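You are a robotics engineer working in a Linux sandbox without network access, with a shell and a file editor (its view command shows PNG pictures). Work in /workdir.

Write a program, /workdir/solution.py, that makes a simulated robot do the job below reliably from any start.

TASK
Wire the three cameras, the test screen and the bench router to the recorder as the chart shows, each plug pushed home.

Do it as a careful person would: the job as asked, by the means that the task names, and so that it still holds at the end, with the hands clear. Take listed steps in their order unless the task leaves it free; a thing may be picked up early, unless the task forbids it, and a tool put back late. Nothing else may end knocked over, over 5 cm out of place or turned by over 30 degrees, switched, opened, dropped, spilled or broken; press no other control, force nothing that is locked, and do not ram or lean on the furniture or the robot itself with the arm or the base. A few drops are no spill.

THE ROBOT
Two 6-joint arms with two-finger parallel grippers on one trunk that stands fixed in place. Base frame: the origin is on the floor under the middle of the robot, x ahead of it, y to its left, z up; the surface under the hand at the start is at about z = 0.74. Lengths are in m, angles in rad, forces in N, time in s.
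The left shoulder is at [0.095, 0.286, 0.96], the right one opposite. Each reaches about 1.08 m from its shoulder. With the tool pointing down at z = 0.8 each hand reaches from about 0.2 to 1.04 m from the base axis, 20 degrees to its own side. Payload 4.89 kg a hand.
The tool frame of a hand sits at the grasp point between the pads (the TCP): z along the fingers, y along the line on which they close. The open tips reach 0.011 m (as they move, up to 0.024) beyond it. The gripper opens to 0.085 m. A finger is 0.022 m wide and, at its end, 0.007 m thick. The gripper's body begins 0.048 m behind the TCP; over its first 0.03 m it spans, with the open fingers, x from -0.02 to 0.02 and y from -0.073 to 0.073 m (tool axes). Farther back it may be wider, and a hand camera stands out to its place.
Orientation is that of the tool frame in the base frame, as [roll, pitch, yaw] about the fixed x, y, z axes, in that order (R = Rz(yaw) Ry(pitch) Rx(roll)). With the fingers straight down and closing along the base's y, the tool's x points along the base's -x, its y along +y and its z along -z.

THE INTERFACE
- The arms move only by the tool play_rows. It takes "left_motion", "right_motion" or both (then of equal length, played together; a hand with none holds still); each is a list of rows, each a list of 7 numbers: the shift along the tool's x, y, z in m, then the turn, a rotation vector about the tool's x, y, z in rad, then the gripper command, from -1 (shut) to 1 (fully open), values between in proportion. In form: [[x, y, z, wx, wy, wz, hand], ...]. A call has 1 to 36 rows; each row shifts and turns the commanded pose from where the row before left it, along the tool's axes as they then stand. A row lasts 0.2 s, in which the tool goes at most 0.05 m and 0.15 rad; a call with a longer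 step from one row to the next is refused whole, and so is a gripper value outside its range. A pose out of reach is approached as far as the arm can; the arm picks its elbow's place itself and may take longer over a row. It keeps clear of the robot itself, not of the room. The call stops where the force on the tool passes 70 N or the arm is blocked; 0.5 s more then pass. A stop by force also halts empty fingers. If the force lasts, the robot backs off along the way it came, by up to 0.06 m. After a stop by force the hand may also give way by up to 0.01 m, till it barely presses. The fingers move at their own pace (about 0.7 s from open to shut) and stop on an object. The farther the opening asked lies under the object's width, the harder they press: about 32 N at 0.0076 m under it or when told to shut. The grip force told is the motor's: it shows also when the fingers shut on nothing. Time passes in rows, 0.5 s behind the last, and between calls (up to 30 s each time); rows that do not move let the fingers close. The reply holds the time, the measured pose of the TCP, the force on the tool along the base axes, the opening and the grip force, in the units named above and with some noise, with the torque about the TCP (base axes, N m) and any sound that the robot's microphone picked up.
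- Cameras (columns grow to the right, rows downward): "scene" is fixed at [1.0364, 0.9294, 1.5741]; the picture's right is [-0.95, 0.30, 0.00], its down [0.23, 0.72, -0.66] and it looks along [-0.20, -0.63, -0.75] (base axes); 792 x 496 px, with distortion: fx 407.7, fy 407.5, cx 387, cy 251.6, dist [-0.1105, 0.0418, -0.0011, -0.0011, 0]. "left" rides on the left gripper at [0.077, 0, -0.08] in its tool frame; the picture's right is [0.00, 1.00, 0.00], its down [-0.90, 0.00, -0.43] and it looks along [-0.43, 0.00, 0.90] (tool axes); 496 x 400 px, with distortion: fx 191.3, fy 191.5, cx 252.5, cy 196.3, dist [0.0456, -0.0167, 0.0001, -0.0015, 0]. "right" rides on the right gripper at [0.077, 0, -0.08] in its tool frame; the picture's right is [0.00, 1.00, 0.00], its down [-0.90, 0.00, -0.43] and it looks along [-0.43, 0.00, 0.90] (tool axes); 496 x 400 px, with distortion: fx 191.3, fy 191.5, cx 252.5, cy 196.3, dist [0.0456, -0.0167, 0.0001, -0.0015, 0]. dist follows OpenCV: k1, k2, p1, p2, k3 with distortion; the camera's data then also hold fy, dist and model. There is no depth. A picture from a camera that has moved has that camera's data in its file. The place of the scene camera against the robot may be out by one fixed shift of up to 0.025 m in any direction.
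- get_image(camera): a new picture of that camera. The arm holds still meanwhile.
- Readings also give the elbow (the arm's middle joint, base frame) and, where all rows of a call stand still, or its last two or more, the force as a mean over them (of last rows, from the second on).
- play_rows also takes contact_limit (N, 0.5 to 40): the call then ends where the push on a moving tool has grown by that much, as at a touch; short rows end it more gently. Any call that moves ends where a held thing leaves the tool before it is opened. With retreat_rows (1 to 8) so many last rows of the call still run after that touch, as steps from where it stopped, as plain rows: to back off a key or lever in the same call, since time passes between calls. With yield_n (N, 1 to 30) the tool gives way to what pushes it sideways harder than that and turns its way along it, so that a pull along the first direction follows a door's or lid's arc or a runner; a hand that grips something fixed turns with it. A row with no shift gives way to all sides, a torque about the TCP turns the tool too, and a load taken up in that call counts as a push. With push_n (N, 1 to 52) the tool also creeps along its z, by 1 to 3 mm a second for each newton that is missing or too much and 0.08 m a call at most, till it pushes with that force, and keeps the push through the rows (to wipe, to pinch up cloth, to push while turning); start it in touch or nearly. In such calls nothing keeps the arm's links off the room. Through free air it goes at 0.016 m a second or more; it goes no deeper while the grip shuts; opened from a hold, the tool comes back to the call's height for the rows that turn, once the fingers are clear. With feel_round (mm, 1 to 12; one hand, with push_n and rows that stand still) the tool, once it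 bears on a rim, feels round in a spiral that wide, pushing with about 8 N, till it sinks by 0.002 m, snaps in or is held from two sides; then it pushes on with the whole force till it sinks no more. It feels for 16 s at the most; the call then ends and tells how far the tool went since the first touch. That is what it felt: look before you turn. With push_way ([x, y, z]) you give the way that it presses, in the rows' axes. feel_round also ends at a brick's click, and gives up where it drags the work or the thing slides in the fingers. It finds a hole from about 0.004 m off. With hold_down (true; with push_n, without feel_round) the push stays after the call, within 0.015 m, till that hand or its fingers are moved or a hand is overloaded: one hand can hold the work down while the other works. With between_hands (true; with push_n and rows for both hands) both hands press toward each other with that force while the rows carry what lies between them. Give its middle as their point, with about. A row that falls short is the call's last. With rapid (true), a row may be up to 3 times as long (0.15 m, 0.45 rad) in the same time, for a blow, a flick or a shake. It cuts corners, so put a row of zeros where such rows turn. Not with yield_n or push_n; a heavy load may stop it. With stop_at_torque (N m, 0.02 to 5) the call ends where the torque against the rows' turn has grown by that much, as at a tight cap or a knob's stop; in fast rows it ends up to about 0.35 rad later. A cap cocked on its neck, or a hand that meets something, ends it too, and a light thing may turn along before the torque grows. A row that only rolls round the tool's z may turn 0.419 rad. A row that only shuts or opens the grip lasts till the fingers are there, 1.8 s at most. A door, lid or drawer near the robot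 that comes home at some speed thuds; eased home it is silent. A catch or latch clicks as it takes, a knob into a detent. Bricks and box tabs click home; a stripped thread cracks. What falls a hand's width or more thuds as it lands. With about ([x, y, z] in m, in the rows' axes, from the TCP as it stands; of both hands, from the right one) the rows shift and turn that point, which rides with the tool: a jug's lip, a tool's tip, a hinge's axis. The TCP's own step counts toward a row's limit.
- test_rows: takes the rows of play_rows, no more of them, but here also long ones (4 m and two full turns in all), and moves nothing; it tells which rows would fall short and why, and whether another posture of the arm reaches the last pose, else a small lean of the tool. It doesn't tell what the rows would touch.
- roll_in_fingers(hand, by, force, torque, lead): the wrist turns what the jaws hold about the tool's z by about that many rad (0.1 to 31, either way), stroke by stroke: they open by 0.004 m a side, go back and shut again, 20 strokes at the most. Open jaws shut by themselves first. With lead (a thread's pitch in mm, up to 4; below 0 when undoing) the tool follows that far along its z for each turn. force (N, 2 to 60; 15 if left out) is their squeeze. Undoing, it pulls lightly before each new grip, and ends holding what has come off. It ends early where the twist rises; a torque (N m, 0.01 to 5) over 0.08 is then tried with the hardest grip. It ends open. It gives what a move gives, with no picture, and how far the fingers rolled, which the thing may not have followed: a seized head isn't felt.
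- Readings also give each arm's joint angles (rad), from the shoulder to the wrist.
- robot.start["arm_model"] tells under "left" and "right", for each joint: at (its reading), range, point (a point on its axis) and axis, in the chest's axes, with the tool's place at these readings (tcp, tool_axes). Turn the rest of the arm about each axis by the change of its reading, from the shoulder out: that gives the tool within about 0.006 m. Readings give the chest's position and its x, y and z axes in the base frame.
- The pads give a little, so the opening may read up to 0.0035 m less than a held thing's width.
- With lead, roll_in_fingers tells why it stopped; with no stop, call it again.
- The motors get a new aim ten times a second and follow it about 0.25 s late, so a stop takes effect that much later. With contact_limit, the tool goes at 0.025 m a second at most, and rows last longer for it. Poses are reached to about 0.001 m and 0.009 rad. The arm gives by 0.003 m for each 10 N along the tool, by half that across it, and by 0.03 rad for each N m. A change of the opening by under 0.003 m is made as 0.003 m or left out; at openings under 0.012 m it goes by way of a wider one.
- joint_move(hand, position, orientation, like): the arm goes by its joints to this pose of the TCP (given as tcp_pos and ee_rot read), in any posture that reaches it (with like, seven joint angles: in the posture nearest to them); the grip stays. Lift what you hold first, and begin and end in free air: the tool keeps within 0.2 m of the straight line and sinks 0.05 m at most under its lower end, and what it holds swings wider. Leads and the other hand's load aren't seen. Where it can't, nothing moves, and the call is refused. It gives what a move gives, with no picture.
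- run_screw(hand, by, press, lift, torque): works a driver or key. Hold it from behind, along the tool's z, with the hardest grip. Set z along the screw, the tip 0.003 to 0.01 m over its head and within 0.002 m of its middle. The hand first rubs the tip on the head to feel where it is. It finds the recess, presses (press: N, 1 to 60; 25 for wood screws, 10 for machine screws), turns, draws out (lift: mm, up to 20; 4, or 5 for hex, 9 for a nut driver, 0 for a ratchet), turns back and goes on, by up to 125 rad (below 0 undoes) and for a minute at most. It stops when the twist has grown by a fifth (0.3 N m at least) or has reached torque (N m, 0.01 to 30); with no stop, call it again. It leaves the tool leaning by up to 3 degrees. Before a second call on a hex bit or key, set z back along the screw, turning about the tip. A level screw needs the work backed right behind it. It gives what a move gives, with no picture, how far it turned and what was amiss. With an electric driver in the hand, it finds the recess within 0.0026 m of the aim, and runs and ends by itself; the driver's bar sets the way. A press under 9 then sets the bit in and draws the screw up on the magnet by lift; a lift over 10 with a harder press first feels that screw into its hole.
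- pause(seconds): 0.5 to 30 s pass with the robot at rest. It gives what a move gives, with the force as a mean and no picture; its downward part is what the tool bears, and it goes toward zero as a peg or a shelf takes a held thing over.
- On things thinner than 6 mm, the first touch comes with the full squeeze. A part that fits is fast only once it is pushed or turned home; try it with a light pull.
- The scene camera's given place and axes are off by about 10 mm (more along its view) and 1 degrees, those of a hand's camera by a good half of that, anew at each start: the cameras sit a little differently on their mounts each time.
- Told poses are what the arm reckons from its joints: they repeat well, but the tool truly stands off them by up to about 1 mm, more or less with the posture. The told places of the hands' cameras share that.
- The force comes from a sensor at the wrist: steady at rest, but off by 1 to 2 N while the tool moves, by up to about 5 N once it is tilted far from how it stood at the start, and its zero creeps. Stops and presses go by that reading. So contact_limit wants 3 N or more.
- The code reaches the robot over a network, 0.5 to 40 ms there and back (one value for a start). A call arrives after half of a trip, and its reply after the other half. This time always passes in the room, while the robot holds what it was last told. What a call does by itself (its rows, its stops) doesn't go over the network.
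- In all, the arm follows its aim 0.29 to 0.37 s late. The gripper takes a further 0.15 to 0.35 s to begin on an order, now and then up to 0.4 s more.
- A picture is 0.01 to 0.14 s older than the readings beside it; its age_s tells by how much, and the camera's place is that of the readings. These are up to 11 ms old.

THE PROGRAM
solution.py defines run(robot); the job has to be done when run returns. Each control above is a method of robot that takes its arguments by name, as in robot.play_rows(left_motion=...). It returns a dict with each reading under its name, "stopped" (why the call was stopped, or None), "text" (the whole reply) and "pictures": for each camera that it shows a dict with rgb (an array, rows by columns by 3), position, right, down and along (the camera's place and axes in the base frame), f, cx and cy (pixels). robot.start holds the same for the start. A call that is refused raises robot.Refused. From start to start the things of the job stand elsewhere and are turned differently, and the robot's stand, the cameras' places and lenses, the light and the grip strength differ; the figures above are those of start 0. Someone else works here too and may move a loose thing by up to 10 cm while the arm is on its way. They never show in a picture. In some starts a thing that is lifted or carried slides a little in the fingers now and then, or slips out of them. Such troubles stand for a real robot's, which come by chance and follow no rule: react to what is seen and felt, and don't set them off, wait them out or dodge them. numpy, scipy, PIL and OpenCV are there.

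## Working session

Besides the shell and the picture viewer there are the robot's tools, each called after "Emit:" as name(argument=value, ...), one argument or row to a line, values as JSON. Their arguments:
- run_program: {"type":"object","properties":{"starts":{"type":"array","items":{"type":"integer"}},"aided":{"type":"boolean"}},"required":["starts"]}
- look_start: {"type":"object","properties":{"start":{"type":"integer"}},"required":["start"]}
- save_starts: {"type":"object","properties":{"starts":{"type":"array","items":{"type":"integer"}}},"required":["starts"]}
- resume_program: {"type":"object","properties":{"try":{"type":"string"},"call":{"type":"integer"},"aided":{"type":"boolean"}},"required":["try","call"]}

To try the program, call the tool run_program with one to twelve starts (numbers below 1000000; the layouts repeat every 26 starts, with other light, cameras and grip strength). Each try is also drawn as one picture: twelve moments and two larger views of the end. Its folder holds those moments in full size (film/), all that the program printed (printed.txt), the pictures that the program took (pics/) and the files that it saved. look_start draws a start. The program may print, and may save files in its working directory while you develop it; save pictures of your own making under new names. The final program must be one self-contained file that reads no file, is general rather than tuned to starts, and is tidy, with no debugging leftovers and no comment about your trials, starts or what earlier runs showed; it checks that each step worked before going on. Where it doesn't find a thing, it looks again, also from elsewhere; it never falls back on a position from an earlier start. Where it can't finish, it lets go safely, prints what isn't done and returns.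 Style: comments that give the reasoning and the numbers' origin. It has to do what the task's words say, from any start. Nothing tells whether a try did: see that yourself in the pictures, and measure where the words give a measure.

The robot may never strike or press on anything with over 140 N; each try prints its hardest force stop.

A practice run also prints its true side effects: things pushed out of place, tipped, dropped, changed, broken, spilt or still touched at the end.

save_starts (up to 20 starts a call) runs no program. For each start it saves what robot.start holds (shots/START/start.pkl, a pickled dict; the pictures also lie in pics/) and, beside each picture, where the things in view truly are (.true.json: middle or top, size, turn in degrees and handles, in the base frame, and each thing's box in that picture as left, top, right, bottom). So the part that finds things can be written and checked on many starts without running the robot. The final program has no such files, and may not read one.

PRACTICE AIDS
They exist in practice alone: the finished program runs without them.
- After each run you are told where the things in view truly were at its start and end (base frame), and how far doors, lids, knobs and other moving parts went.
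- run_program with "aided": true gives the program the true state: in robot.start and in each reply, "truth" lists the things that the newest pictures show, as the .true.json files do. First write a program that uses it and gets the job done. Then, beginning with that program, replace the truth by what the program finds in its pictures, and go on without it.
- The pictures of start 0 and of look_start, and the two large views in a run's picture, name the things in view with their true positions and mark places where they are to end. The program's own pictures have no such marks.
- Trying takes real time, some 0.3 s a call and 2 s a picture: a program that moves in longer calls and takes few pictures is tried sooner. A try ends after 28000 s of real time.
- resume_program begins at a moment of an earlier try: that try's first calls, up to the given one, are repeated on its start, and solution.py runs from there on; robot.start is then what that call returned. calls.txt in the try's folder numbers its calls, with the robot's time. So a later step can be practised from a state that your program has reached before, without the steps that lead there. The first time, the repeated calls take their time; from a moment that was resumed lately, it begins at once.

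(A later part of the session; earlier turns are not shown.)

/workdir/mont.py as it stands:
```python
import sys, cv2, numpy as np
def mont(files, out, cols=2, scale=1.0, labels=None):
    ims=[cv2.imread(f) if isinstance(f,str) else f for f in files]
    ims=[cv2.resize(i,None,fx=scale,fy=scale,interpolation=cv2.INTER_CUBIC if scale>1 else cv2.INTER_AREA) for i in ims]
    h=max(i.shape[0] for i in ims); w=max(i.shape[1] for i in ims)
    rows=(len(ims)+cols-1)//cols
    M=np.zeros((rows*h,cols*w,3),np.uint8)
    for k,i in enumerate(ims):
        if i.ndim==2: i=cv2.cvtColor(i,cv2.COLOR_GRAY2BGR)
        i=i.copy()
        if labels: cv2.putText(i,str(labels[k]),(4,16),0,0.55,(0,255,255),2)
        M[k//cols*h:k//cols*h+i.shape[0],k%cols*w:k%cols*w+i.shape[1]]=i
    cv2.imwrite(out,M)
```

Emit:
run_program(
  starts=[0,7],
  aided=true,
)

```text
start 0: the program ran to its end; ended at 79 s after 80 calls; force stops 0; side effects: none; picture: runs/004_start0/film.png
truly, at the start (base frame, m): yellow video lead middle [0.866, 0.404, 0.743]; yellow video plug middle [1.035, 0.509, 0.746], turned -57.0 degrees; yellow video plug middle [0.701, 0.29, 0.746], turned 124.0 degrees; yellow video lead middle [0.937, 0.508, 0.743]; yellow video plug middle [1.084, 0.644, 0.746], turned -47.0 degrees; yellow video plug middle [0.791, 0.372, 0.746], turned 133.0 degrees; yellow video lead middle [0.739, 0.235, 0.743]; yellow video plug middle [0.867, 0.387, 0.746], turned -39.0 degrees; yellow video plug middle [0.611, 0.082, 0.746], turned 141.0 degrees; black screen lead middle [0.568, 0.1, 0.743]; black screen plug middle [0.716, 0.234, 0.746], turned -48.0 degrees; black screen plug middle [0.421, -0.034, 0.746], turned 132.0 degrees; blue network lead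 middle [0.523, 0.184, 0.743]; blue network plug middle [0.669, 0.324, 0.746], turned -46.0 degrees; blue network plug middle [0.377, 0.044, 0.746], turned 134.0 degrees
truly, at the end (base frame, m): yellow video lead middle [0.866, 0.404, 0.743]; yellow video plug middle [1.035, 0.509, 0.746], turned -57.0 degrees; yellow video plug middle [0.701, 0.29, 0.746], turned 124.0 degrees; yellow video lead middle [0.937, 0.508, 0.743]; yellow video plug middle [1.084, 0.644, 0.746], turned -47.0 degrees; yellow video plug middle [0.791, 0.372, 0.746], turned 133.0 degrees; yellow video lead middle [0.739, 0.235, 0.743]; yellow video plug middle [0.867, 0.387, 0.746], turned -39.0 degrees; yellow video plug middle [0.611, 0.082, 0.746], turned 141.0 degrees; black screen lead middle [0.568, 0.1, 0.743]; black screen plug middle [0.716, 0.234, 0.746], turned -48.0 degrees; black screen plug middle [0.421, -0.034, 0.746], turned 132.0 degrees; blue network lead middle [0.523, 0.184, 0.743]; blue network plug middle [0.669, 0.324, 0.746], turned -46.0 degrees; blue network plug middle [0.377, 0.044, 0.746], turned 134.0 degrees
.2]), array([-0.0031, -0.0008,  0.0003])) 38.8 [-0.11, 0.487, 0.0, 1.979, 2.45, 0.956, -1.597] [0.0, -1.0, 0.2] 0.0853
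14 (array([0.4, 0.2, 0.7]), array([ 0.0029, -0.0004,  0.0007])) 42.5 [0.246, 0.501, 0.0, 2.239, 3.346, 1.663, 0.129] [0.2, -1.7, -0.6] 0.0853
15 (array([0.8, 0.1, 0.7]), array([ 0.0029, -0.0004, -0.0003])) 45.3 [-0.072, 0.611, 0.0, 1.993, 3.208, 1.482, -0.133] [-0.4, -1.8, -0.3] 0.0853
16 (array([0.5, 0.3, 0.2]), array([ 0.0029, -0.0004, -0.0003])) 48.1 [-0.267, 0.808, 0.0, 1.56, 2.95, 1.372, -0.295] [0.3, -1.6, -0.1] 0.0853
17 (array([1.1, 0.4, 0.7]), array([ 0.0025, -0.0003,  0.0032])) 51.5 [-0.087, 0.614, 0.0, 1.391, 2.004, 1.574, 0.7] [-0.1, -0.2, -0.7] 0.0853
18 (array([ 0.9, -0.4,  0.8]), array([0.0017, 0.0011, 0.0038])) 55.6 [-0.087, 0.613, 0.0, 1.391, 2.004, 1.573, -0.869] [-0.6, -0.4, -0.3] 0.0853
19 (array([0.8, 0.2, 0.8]), array([ 0.0017, -0.0011,  0.0036])) 59.8 [-0.087, 0.613, 0.0, 1.393, 2.007, 1.571, -2.44] [-0.6, -0.5, -0.3] 0.0853
dict_keys(['stopped', 'text', 'taken', 'truth', 'pictures'])
20 (array([ 1.6, -1.3,  0.9]), array([-0.    ,  0.0016,  0.0002])) 67.4 [0.166, -0.11, 0.0, 2.044, 1.932, 1.571, -1.405] [-0.4, -0.6, -0.2] 0.0853
21 (array([ 1.6, -1.3,  0.9]), array([-0.    ,  0.0016,  0.0002])) 67.4 [0.166, -0.11, 0.0, 2.044, 1.932, 1.571, -1.405] [-0.4, -0.6, -0.2] 0.0853
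22 (array([ 1.7, -1.3,  0.9]), array([-0.    ,  0.0016,  0.0002])) 69.6 [0.166, -0.11, 0.0, 2.044, 1.932, 1.571, -1.405] [-0.4, -0.8, -0.1] 0.0251
23 (array([ 1.7, -1.3,  0.9]), array([-0.    ,  0.0016,  0.0002])) 69.6 [0.166, -0.11, 0.0, 2.044, 1.932, 1.571, -1.405] [-0.4, -0.8, -0.1] 0.0251
24 (array([ 1.6, -1.3,  0.9]), array([-0.    ,  0.0016,  0.0002])) 71.4 [0.166, -0.11, 0.0, 2.044, 1.932, 1.571, -1.405] [-0.3, -1.1, 0.2] 0.0124
25 (array([ 1.6, -1.3,  0.9]), array([-0.    ,  0.0016,  0.0002])) 71.4 [0.166, -0.11, 0.0, 2.044, 1.932, 1.571, -1.405] [-0.3, -1.1, 0.2] 0.0124
26 (array([ 1.6, -1.3,  0.9]), array([-0.    ,  0.0016,  0.0002])) 73.2 [0.166, -0.11, 0.0, 2.044, 1.932, 1.571, -1.405] [-0.5, -0.9, -0.1] 0.0
27 (array([ 1.6, -1.3,  0.9]), array([-0.    ,  0.0016,  0.0002])) 73.2 [0.166, -0.11, 0.0, 2.044, 1.932, 1.571, -1.405] [-0.5, -0.9, -0.1] 0.0
28 (array([ 1.6, -1.4,  1. ]), array([-0.0006,  0.002 ,  0.0036])) 77.4 [0.166, -0.11, 0.0, 2.044, 1.932, 1.571, 0.169] [-0.2, -0.7, -0.2] 0.0259
29 (array([ 1.6, -1.4,  1. ]), array([-0.0006,  0.002 ,  0.0036])) 79.2 [0.166, -0.11, 0.0, 2.044, 1.932, 1.571, 0.169] [-0.1, -0.5, -0.2] 0.0127

start 7: the program ran to its end; ended at 84 s after 80 calls; force stops 0; side effects: none; picture: runs/004_start7/film.png
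truly, at the start (base frame, m): yellow video lead middle [0.847, 0.604, 0.743]; yellow video plug middle [0.983, 0.751, 0.746], turned -43.0 degrees; yellow video plug middle [0.711, 0.458, 0.746], turned 137.0 degrees; yellow video lead middle [0.898, 0.58, 0.743]; yellow video plug middle [1.041, 0.72, 0.746], turned -46.0 degrees; yellow video plug middle [0.755, 0.441, 0.746], turned 134.0 degrees; yellow video lead middle [0.77, 0.383, 0.743]; yellow video plug middle [0.897, 0.537, 0.746], turned -40.0 degrees; yellow video plug middle [0.642, 0.229, 0.746], turned 140.0 degrees; black screen lead middle [0.521, 0.161, 0.743]; black screen plug middle [0.63, 0.328, 0.746], turned -33.0 degrees; black screen plug middle [0.413, -0.006, 0.746], turned 147.0 degrees; blue network lead middle [0.463, 0.233, 0.743]; blue network plug middle [0.597, 0.385, 0.746], turned -41.0 degrees; blue network plug middle [0.329, 0.081, 0.746], turned 139.0 degrees
truly, at the end (base frame, m): yellow video lead middle [0.847, 0.604, 0.743]; yellow video plug middle [0.983, 0.751, 0.746], turned -43.0 degrees; yellow video plug middle [0.711, 0.458, 0.746], turned 137.0 degrees; yellow video lead middle [0.898, 0.58, 0.743]; yellow video plug middle [1.041, 0.72, 0.746], turned -46.0 degrees; yellow video plug middle [0.755, 0.441, 0.746], turned 134.0 degrees; yellow video lead middle [0.77, 0.383, 0.743]; yellow video plug middle [0.897, 0.537, 0.746], turned -40.0 degrees; yellow video plug middle [0.642, 0.229, 0.746], turned 140.0 degrees; black screen lead middle [0.521, 0.161, 0.743]; black screen plug middle [0.63, 0.328, 0.746], turned -33.0 degrees; black screen plug middle [0.413, -0.006, 0.746], turned 147.0 degrees; blue network lead middle [0.463, 0.233, 0.743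]; blue network plug middle [0.597, 0.385, 0.746], turned -41.0 degrees; blue network plug middle [0.329, 0.081, 0.746], turned 139.0 degrees; caddy leaflet middle [0.793, -0.163, 0.873], turned 45.0 degrees
ay([ 0.5, -0.1,  0.5]), array([-0.0051, -0.0009,  0.0003])) 41.7 [-0.108, 0.487, 0.0, 1.979, 2.45, 0.955, -1.597] [1.0, 1.7, 1.0] 0.0853
14 (array([ 0.7, -0.2,  1. ]), array([-0.0036,  0.0022, -0.005 ])) 45.7 [0.243, 0.499, 0.0, 2.241, 3.344, 1.655, 0.126] [1.1, 0.7, -0.2] 0.0853
15 (array([ 0.5, -0.3,  0.2]), array([-0.0044,  0.0023, -0.0055])) 48.7 [-0.075, 0.609, 0.0, 1.993, 3.204, 1.473, -0.134] [0.0, 1.9, 0.5] 0.0853
16 (array([ 0.9, -0.5,  0.3]), array([-0.0044,  0.0023, -0.0055])) 51.5 [-0.267, 0.808, 0.0, 1.557, 2.943, 1.365, -0.297] [0.5, 0.8, 0.8] 0.0853
17 (array([ 0.8, -0.5,  0.6]), array([-0.0003,  0.0025,  0.0022])) 55.0 [-0.087, 0.614, 0.0, 1.389, 2.0, 1.571, 0.7] [0.6, -0.1, -0.4] 0.0853
18 (array([ 0.9, -0.6,  0.8]), array([0.001 , 0.0018, 0.0018])) 59.4 [-0.087, 0.614, 0.0, 1.391, 2.004, 1.573, -0.869] [0.3, 0.4, 0.0] 0.0853
19 (array([ 1. , -0.8,  1. ]), array([0.0032, 0.0004, 0.0036])) 63.8 [-0.086, 0.613, 0.0, 1.391, 2.005, 1.573, -2.438] [0.7, 0.0, -0.4] 0.0853
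dict_keys(['stopped', 'text', 'taken', 'truth', 'pictures'])
20 (array([ 1.5, -0.9,  0.6]), array([ 0.    ,  0.0036, -0.0018])) 71.4 [0.166, -0.108, 0.0, 2.044, 1.93, 1.571, -1.407] [0.3, 0.4, -0.1] 0.0853
21 (array([ 1.5, -0.9,  0.6]), array([ 0.    ,  0.0036, -0.0018])) 71.4 [0.166, -0.108, 0.0, 2.044, 1.93, 1.571, -1.407] [0.3, 0.4, -0.1] 0.0853
22 (array([ 1.5, -0.9,  0.6]), array([ 0.    ,  0.0036, -0.0018])) 73.7 [0.166, -0.108, 0.0, 2.044, 1.93, 1.571, -1.407] [0.3, 0.5, -0.3] 0.026
23 (array([ 1.5, -0.9,  0.6]), array([ 0.    ,  0.0036, -0.0018])) 73.7 [0.166, -0.108, 0.0, 2.044, 1.93, 1.571, -1.407] [0.3, 0.5, -0.3] 0.026
24 (array([ 1.6, -0.9,  0.6]), array([ 0.    ,  0.0036, -0.0018])) 75.6 [0.166, -0.108, 0.0, 2.044, 1.93, 1.571, -1.407] [0.3, 0.2, -0.1] 0.0132
25 (array([ 1.6, -0.9,  0.6]), array([ 0.    ,  0.0036, -0.0018])) 75.6 [0.166, -0.108, 0.0, 2.044, 1.93, 1.571, -1.407] [0.3, 0.2, -0.1] 0.0132
26 (array([ 1.6, -0.9,  0.6]), array([ 0.    ,  0.0036, -0.0018])) 77.5 [0.166, -0.108, 0.0, 2.044, 1.93, 1.571, -1.407] [0.2, 0.4, -0.3] 0.0
27 (array([ 1.6, -0.9,  0.6]), array([ 0.    ,  0.0036, -0.0018])) 77.5 [0.166, -0.108, 0.0, 2.044, 1.93, 1.571, -1.407] [0.2, 0.4, -0.3] 0.0
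28 (array([ 1.6, -1. ,  0.7]), array([-0.0016, -0.    ,  0.0016])) 81.9 [0.164, -0.112, 0.0, 2.046, 1.934, 1.569, 0.166] [0.7, -0.3, 0.0] 0.026
29 (array([ 1.6, -1. ,  0.7]), array([-0.0016, -0.    ,  0.0016])) 83.8 [0.164, -0.112, 0.0, 2.046, 1.934, 1.569, 0.166] [0.7, -0.4, 0.2] 0.0127
```

```bash
cd /workdir; ls runs/*
```

```text
runs/003_start0:
calls.txt
film
film.png
pics
printed.txt
solution.py

runs/004_start0:
calls.txt
film
film.png
pics
printed.txt
shots.pkl
solution.py

runs/004_start7:
calls.txt
film
film.png
pics
printed.txt
shots.pkl
solution.py
```

```bash
cd /workdir; python3 -c "
from mont import *
import pickle
S=pickle.load(open('runs/004_start0/shots.pkl','rb'))
im=lambda i:S[i][1]['pictures'][S[i][0]]['rgb'][::-1,::-1,::-1]
s=[20,22,24,28,29,25]; mont([im(i) for i in s],'v/a.png',3,1.1,s)
s=[0,2,4,6,8,9]; mont([im(i) for i in s],'v/b.png',3,1.1,s)
print(S[0][1]['taken'], {k:v for k,v in S[0][1]['pictures']['left'].items() if k!='rgb'})
"
```

```text
 {'position': array([0.6966, 0.4899, 0.943 ]), 'right': array([ 0.7071,  0.7071, -0.0022]), 'down': array([ 0.1182, -0.1151,  0.9863]), 'along': array([ 0.6971, -0.6976, -0.1649]), 'f': 191.3, 'cx': 252.5, 'cy': 196.3, 'fy': 191.5, 'dist': array([ 0.0456, -0.0167,  0.0001, -0.0015,  0.    ]), 'model': 'radial', 'age_s': 0.021}
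```

View /workdir/v/a.png

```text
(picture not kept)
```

View /workdir/v/b.png

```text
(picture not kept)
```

```bash
cd /workdir; cat > dev/cal0.py <<'E'
import pickle, numpy as np, cv2, sys
from scipy.spatial.transform import Rotation as Rot
from scipy.optimize import least_squares
np.set_printoptions(precision=4,suppress=True,linewidth=160)
class V:
    def __init__(s,p):
        s.rgb=p['rgb']; s.K=np.array([[p['f'],0,p['cx']],[0,p['fy'],p['cy']],[0,0,1]]); s.D=np.array(p['dist'],float)
        R=np.array([p['right'],p['down'],p['along']]).T; s.R0=Rot.from_matrix(R).as_matrix(); s.p0=np.array(p['position']); s.set(np.zeros(6))
    def set(s,x):
        s.p=s.p0+s.R0@x[:3]; s.R=s.R0@Rot.from_rotvec(x[3:6]).as_matrix()
    def proj(s,P):
        Q=(np.asarray(P,float).reshape(-1,3)-s.p)@s.R
        x=Q[:,0]/Q[:,2];y=Q[:,1]/Q[:,2];r=np.minimum(x*x+y*y,3.2);k1,k2,p1,p2,k3=s.D
        g=1+k1*r+k2*r*r
        return np.c_[s.K[0,0]*(x*g+2*p1*x*y+p2*(r+2*x*x))+s.K[0,2], s.K[1,1]*(y*g+p1*(r+2*y*y)+2*p2*x*y)+s.K[1,2]]
    def ray(s,uv):
        q=cv2.undistortPointsIter(np.asarray(uv,float).reshape(-1,1,2),s.K,s.D,None,None,(3,30,1e-9)).reshape(-1,2)
        d=np.c_[q,np.ones(len(q))]@s.R.T
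        return d/np.linalg.norm(d,axis=1)[:,None]
    def warp(s,o,a,b,ra,rb,res):
        A,B=np.meshgrid(np.arange(*ra,res),np.arange(*rb,res))
        uv=s.proj(o+A.reshape(-1,1)*a+B.reshape(-1,1)*b).astype(np.float32).reshape(*A.shape,2)
        return cv2.remap(s.rgb,uv,None,cv2.INTER_CUBIC)
def tri(obs):
    A=np.zeros((3,3));b=np.zeros(3)
    for v,uv in obs:
        d=v.ray(uv)[0];M=np.eye(3)-np.outer(d,d);A+=M;b+=M@v.p
    return np.linalg.solve(A,b)
def rings(v):
    im=cv2.resize(v.rgb.astype(np.float32),None,fx=4,fy=4,interpolation=cv2.INTER_CUBIC)
    y=np.minimum(im[...,0],im[...,1]*1.2)-im[...,2]
    m=(y>50).astype(np.uint8)
    cs,h=cv2.findContours(m,cv2.RETR_CCOMP,cv2.CHAIN_APPROX_NONE)
    out=[]
    for c,hh in zip(cs,h[0]):
        if hh[3]<0 and hh[2]>=0 and 200<cv2.contourArea(c)<9000:
            e=cv2.fitEllipse(c)
            if abs(cv2.contourArea(c)/(np.pi/4*e[1][0]*e[1][1])-1)<0.02 and cv2.contourArea(c)/cv2.contourArea(cv2.convexHull(c))>0.95: out.append((np.array(e[0])-1.5)/4)
    return np.array(out).reshape(-1,2)
def cal(run):
    S=pickle.load(open(f'runs/{run}/shots.pkl','rb'))
    Vs=[V(s[1]['pictures']['left']) for s in S[:20]]
    Rg=[rings(v) for v in Vs]
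    a=Rg[2][np.argsort(-Rg[2][:,0])]; b=Rg[9][np.argsort(-Rg[9][:,0])]
    P=np.array([tri([(Vs[2],x),(Vs[9],y)]) for x,y in zip(a,b)])
    x=np.zeros(6)
    for th in (10,5,2,1.5):
        obs=[]
        for i,v in enumerate(Vs):
            for k,uv in enumerate(v.proj(P)):
                if len(Rg[i]):
                    d=np.linalg.norm(Rg[i]-uv,axis=1)
                    if d.min()<th: obs.append((i,k,Rg[i][d.argmin()]))
        def f(q):
            for v in Vs: v.set(q[:6])
            Q=q[6:].reshape(-1,3)
            return np.concatenate([Vs[i].proj(Q[k])[0]-uv for i,k,uv in obs])
        r=least_squares(f,np.r_[x,P.ravel()],loss='soft_l1',f_scale=0.5,x_scale=0.001); x=r.x[:6];P=r.x[6:].reshape(-1,3); e=f(r.x)
    print(len(obs),e.std(),x, np.sqrt(np.diag(np.linalg.inv(r.jac.T@r.jac)))[:9]*e.std())
    return S,Vs,P,x,obs,e.reshape(-1,2)
if __name__=='__main__':
  for run in ['004_start0','004_start7']:
    S,Vs,P,x,obs,e=cal(run)
    print(P)
    u=P[5]-P[0];u[2]=0;u/=np.linalg.norm(u);n=np.array([-u[1],u[0],0]);print(np.degrees(np.arctan2(n[1],n[0])),(P-P[3])@np.array([u,n,[0,0,1]]).T)
    for i in range(20):
        k=[j for j,o in enumerate(obs) if o[0]==i]
        if k: print(i,len(k),e[k].mean(0).round(2),e[k].std(0).round(2),end=' | ')
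    print()
    r=S[3][2]; Rt=Rot.from_euler('xyz',r['left_ee_rot']).as_matrix(); print('cam in tool',Rt.T@(Vs[3].p0-r['left_tcp_pos']),Rt.T@(Vs[3].p-r['left_tcp_pos']),Rot.from_matrix(Rt.T@Vs[3].R).as_euler('zyx',degrees=True),Rot.from_matrix(Rt.T@Vs[3].R0).as_euler('zyx',degrees=True))
    pickle.dump((P,x,u,n),open(f'runs/{run}/cal.pkl','wb'))
E
python3 dev/cal0.py
```

```text
40 0.160422485733868 [-0.002  -0.0047 -0.0054 -0.      0.0007  0.0049] [0.0002 0.0002 0.0001 0.0006 0.0005 0.0003 0.0004 0.0001 0.0003]
[[1.0592 0.4596 0.7798]
 [1.003  0.403  0.7797]
 [0.9464 0.3464 0.7796]
 [0.8923 0.2919 0.7795]]Traceback (most recent call last):
  File "/workdir/dev/cal0.py", line 65, in <module>
    u=P[5]-P[0];u[2]=0;u/=np.linalg.norm(u);n=np.array([-u[1],u[0],0]);print(np.degrees(np.arctan2(n[1],n[0])),(P-P[3])@np.array([u,n,[0,0,1]]).T)
      ~^^^
IndexError: index 5 is out of bounds for axis 0 with size 4
```

```bash
cd /workdir; python3 - <<'E'
import re
s=open('dev/cal0.py').read()
s=s.replace("""    P=np.array([tri([(Vs[2],x),(Vs[9],y)]) for x,y in zip(a,b)])""","""    d=Vs[2].ray(a); P=Vs[2].p+d*((0.78-Vs[2].p[2])/d[:,2])[:,None]; print(len(a),len(b))""").replace("<0.02 and","<0.04 and").replace(">0.95",">0.92").replace("m=(y>50)","m=(y>35)")
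open('dev/cal0.py','w').write(s)
E
python3 dev/cal0.py
```

```text
5 6
69 0.18918031966905186 [-0.0022 -0.004  -0.0061  0.0003  0.0001  0.0055] [0.0001 0.0002 0.0001 0.0005 0.0004 0.0003 0.0002 0.0001 0.0002]
[[1.0028 0.4029 0.7805]
 [0.946  0.3463 0.7804]
 [0.8918 0.2918 0.7803]
 [0.8621 0.2621 0.7802]
 [0.8324 0.2323 0.7803]]Traceback (most recent call last):
  File "/workdir/dev/cal0.py", line 65, in <module>
    u=P[5]-P[0];u[2]=0;u/=np.linalg.norm(u);n=np.array([-u[1],u[0],0]);print(np.degrees(np.arctan2(n[1],n[0])),(P-P[3])@np.array([u,n,[0,0,1]]).T)
      ~^^^
IndexError: index 5 is out of bounds for axis 0 with size 5
```

```bash
cd /workdir; python3 - <<'E'
s=open('dev/cal0.py').read()
s=s.replace("""d=Vs[2].ray(a); P=Vs[2].p+d*((0.78-Vs[2].p[2])/d[:,2])[:,None]; print(len(a),len(b))""","""d=Vs[2].ray(a); P=Vs[2].p+d*((0.78-Vs[2].p[2])/d[:,2])[:,None]
    u=np.array([-1,-1,0])/2**.5; off=np.array([-0.237,-0.157,-0.077,0,0.042,0.084])
    C=[p+np.outer(off-o,u) for p in P for o in off]
    P=min(C,key=lambda c:sum(np.minimum(np.linalg.norm(Vs[i].proj(c)[:,None]-Rg[i],axis=2).min(1),12).sum() for i in range(20) if len(Rg[i])))""").replace("(10,5,2,1.5)","(14,8,5,2,1.5)")
open('dev/cal0.py','w').write(s)
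E
python3 dev/cal0.py
```

```text
75 0.19112435489069798 [-0.0022 -0.0041 -0.006  -0.0001  0.0001  0.0055] [0.0001 0.0002 0.0001 0.0005 0.0004 0.0002 0.0004 0.0001 0.0002]
[[1.0588 0.4596 0.7805]
 [1.0028 0.4029 0.7804]
 [0.946  0.3463 0.7804]
 [0.8918 0.2918 0.7802]
 [0.8621 0.2621 0.7801]
 [0.8325 0.2323 0.7803]]
-44.881007333482664 [[-0.2367 -0.0001  0.0002]
 [-0.157   0.0002  0.0002]
 [-0.0768 -0.0001  0.0002]
 [ 0.      0.      0.    ]
 [ 0.042  -0.0001 -0.0001]
 [ 0.084  -0.0001  0.0001]]
0 6 [-0.15 -0.2 ] [0.06 0.24] | 1 5 [-0.03 -0.11] [0.07 0.13] | 2 5 [ 0.19 -0.1 ] [0.07 0.07] | 3 5 [0.06 0.05] [0.02 0.05] | 4 3 [-0.03  0.19] [0.05 0.01] | 6 3 [-0.06  0.21] [0.08 0.19] | 7 3 [-0.15 -0.13] [0.09 0.07] | 8 5 [-0.13 -0.01] [0.09 0.09] | 9 6 [-0.08  0.04] [0.13 0.07] | 10 6 [-0.13 -0.15] [0.1  0.13] | 11 5 [-0.15  0.06] [0.16 0.06] | 12 4 [ 0.01 -0.09] [0.4  0.02] | 15 3 [0.17 0.28] [0.26 0.19] | 16 4 [0.4  0.16] [0.05 0.09] | 17 3 [-0.01  0.06] [0.1  0.07] | 18 5 [0.27 0.05] [0.03 0.03] | 19 4 [0.16 0.01] [0.06 0.1 ] | 
cam in tool [ 0.0776 -0.0005 -0.0805] [ 0.0839 -0.0027 -0.0842] [ 90.1771 -25.5203  -0.1048] [ 89.8685 -25.5119  -0.0956]
36 0.25328975813831195 [-0.0015  0.0021  0.0037  0.0008 -0.002   0.0001] [0.0002 0.0002 0.0002 0.0008 0.0007 0.0005 0.0015 0.0003 0.001 ]
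[[0.9887 0.5297 0.7808]
 [0.9323 0.4734 0.7807]
 [0.8761 0.4169 0.7805]
 [0.8218 0.3626 0.7804]
 [0.792  0.3328 0.7802]
 [0.7625 0.3031 0.78  ]]
-44.93527161378971 [[-0.2362  0.0001  0.0004]
 [-0.1565 -0.0001  0.0003]
 [-0.0769  0.0001  0.0001]
 [ 0.      0.      0.    ]
 [ 0.0421 -0.0001 -0.0002]
 [ 0.084   0.0001 -0.0004]]
0 6 [0.21 0.13] [0.08 0.18] | 1 4 [ 0.19 -0.02] [0.05 0.08] | 2 6 [-0.08  0.14] [0.12 0.09] | 3 2 [-0.2  -0.02] [0.04 0.06] | 7 1 [-0.37 -0.58] [0. 0.] | 8 2 [0.32 0.08] [0.25 0.14] | 9 1 [-1.2   0.28] [0. 0.] | 11 2 [-0.04  0.19] [0.03 0.22] | 12 3 [ 0.11 -0.04] [0.16 0.08] | 15 3 [-0.19 -0.22] [0.06 0.2 ] | 16 2 [-0.02 -0.  ] [0.03 0.01] | 18 4 [-0.04 -0.27] [0.14 0.06] | 
cam in tool [ 0.0765 -0.001  -0.0801] [ 0.0731 -0.0025 -0.0777] [ 90.0373 -25.3515  -0.0541] [ 89.974  -25.3958  -0.1824]
```

```bash
cd /workdir; cat > dev/face0.py <<'E'
import sys; sys.path.insert(0,'dev')
from cal0 import *
run='004_start0'
S=pickle.load(open(f'runs/{run}/shots.pkl','rb')); P,x,u,n=pickle.load(open(f'runs/{run}/cal.pkl','rb'))
Vs=[V(s[1]['pictures'][s[0]]) for s in S]
for v,s in zip(Vs,S):
    if s[0]=='left': v.set(x)
z=np.array([0,0,1.]); O=P[3]-0.04*z
def grid(im,ra,rb,res,st=0.01):
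    im=im[...,::-1].copy()
    for a in np.arange(np.ceil(ra[0]/st)*st,ra[1],st):
        c=int(round((a-ra[0])/res)); cv2.line(im,(c,0),(c,8),(0,0,255),1); cv2.line(im,(c,im.shape[0]-8),(c,im.shape[0]),(0,0,255),1)
        if round(a/st)%2==0: cv2.putText(im,f'{a*1000:.0f}',(c-10,20),0,0.4,(0,255,255),1)
    for b in np.arange(np.ceil(rb[0]/st)*st,rb[1],st):
        c=int(round((b-rb[0])/res)); cv2.line(im,(0,c),(8,c),(0,0,255),1);cv2.putText(im,f'{-b*1000:.0f}',(10,c+4),0,0.4,(0,255,255),1)
    return im
if __name__=='__main__':
    out=[]
    for i,ra in [(10,(-0.3,0.03)),(7,(-0.05,0.28)),(5,(0.2,0.53))]:
        rb=(-0.085,0.005); out.append(grid(Vs[i].warp(O,u,-z,ra,rb,0.00022),ra,rb,0.00022)[:,:1500])
    cv2.imwrite('v/a.png',np.vstack(out))
E
python3 dev/face0.py
```

```text
(no output)
```

View /workdir/v/a.png

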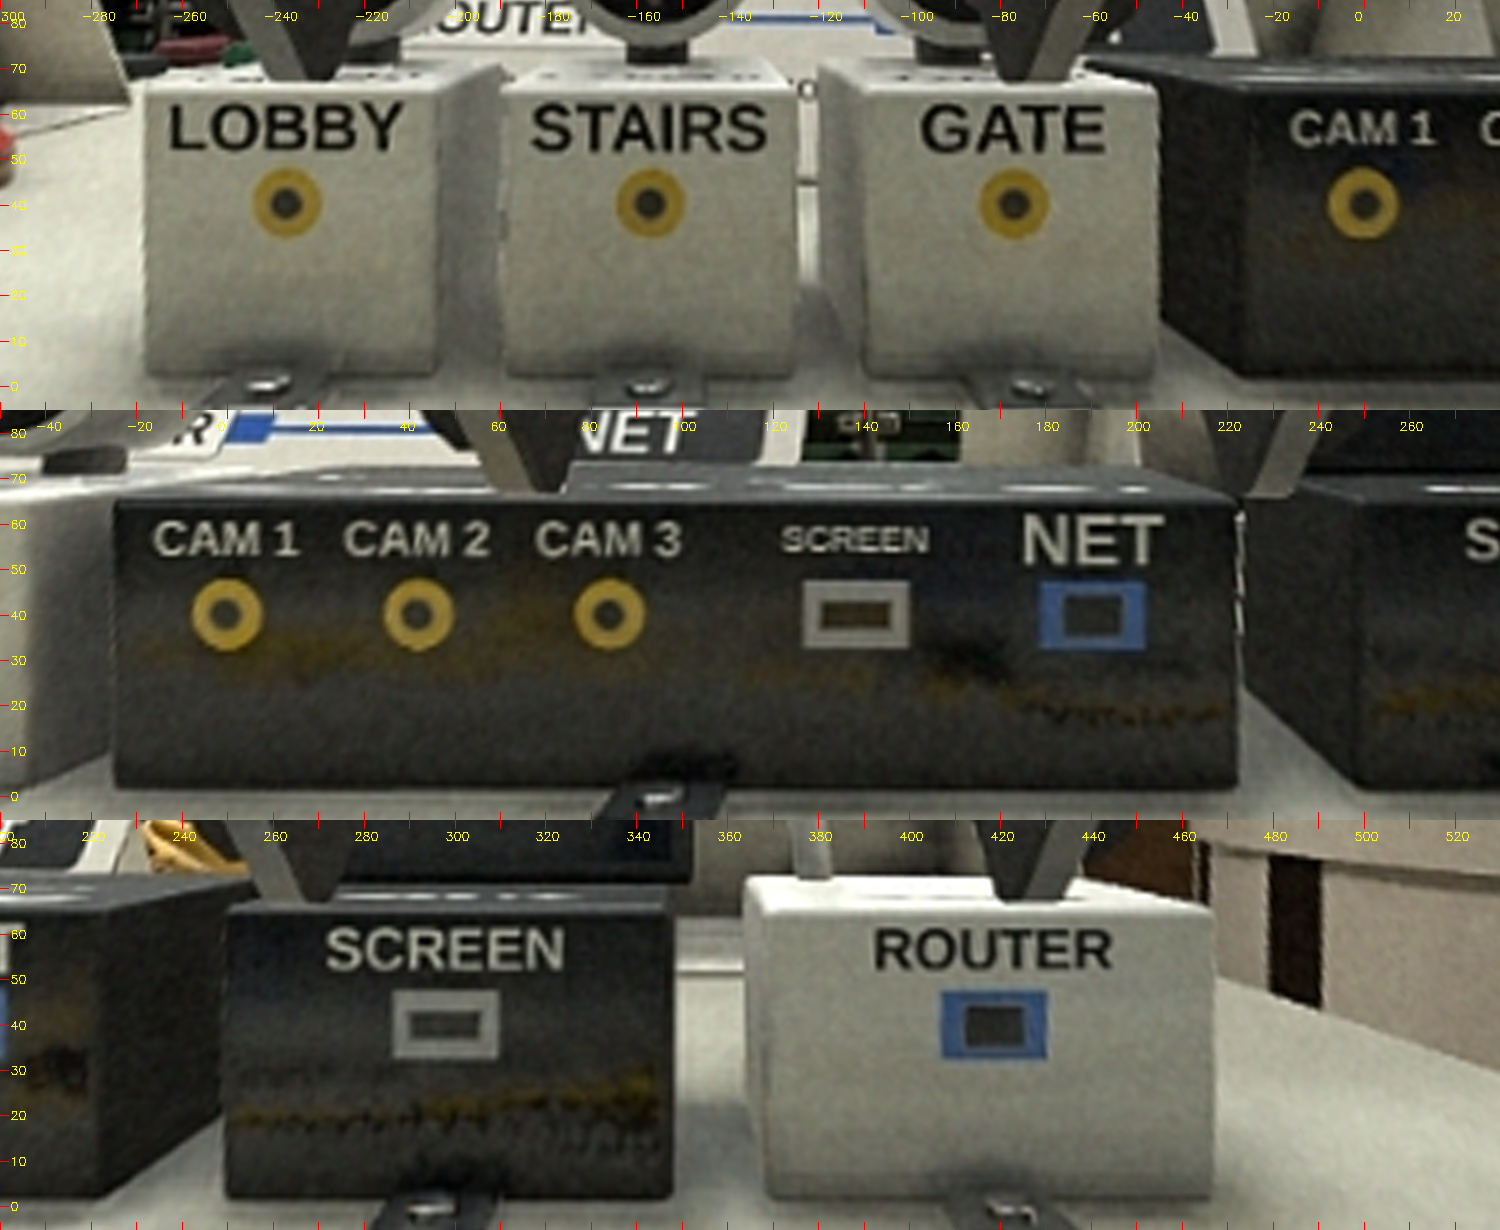

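```bash
cd /workdir; cat > dev/geo1.py <<'E'
import sys,json; sys.path.insert(0,'dev')
from face0 import *
sys.path.insert(0,'.')
from mont import mont
T=[t for t in json.load(open('shots/0/pics/000_scene.true.json'))['things'] if 'plug' in t['name']]
def ld(i):
    p=json.load(open(f'runs/003_start0/pics/{i:03d}_left.json')); p['rgb']=cv2.imread(f'runs/003_start0/pics/{i:03d}_left.png')[...,::-1].copy(); v=V(p); v.set(x); return v
out=[]
ra=(-0.032,0.032);rb=(-0.016,0.016);res=0.00012
for ti,top,side in [(1,ld(31),Vs[8]),(7,ld(57),Vs[5]),(8,ld(63),ld(17))]:
    t=T[ti];h=np.radians(t['yaw']+90);a=np.array([np.cos(h),np.sin(h),0]);b=np.cross(a,z);c=np.array(t['centre']);c[2]=0.7465
    out.append(grid(top.warp(c+0.005*z,a,b,ra,rb,res),ra,rb,res,0.0025))
    out.append(grid(top.warp(c,a,b,ra,rb,res),ra,rb,res,0.0025))
    if ti==1: t=T[3];side=Vs[8]
    if ti==7: t=T[6];side=Vs[7]
    h=np.radians(t['yaw']+90);a=np.array([np.cos(h),np.sin(h),0]);b=np.cross(a,z);c=np.array(t['centre']);c[2]=0.7465
    d=c-side.p; e=np.cross(a,d); e/=np.linalg.norm(e); e*=-np.sign(e[2])
    out.append(grid(side.warp(c,a,e,ra,rb,res),ra,rb,res,0.0025))
mont(out,'v/a.png',3)
out=[]
for i in (22,24,29):
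    r=S[i][2];Rt=Rot.from_euler('xyz',r['left_ee_rot']).as_matrix();ra=(-0.11,0.11);rb=(-0.2,0.04)
    im=Vs[i].warp(np.array(r['left_tcp_pos']),Rt[:,1 if i<28 else 0],Rt[:,2],ra,rb,0.00042)
    out.append(grid((255*(im/255)**0.55).astype(np.uint8),ra,rb,0.00042))
mont(out,'v/b.png',3)
E
python3 dev/geo1.py
```

```text
(no output)
```

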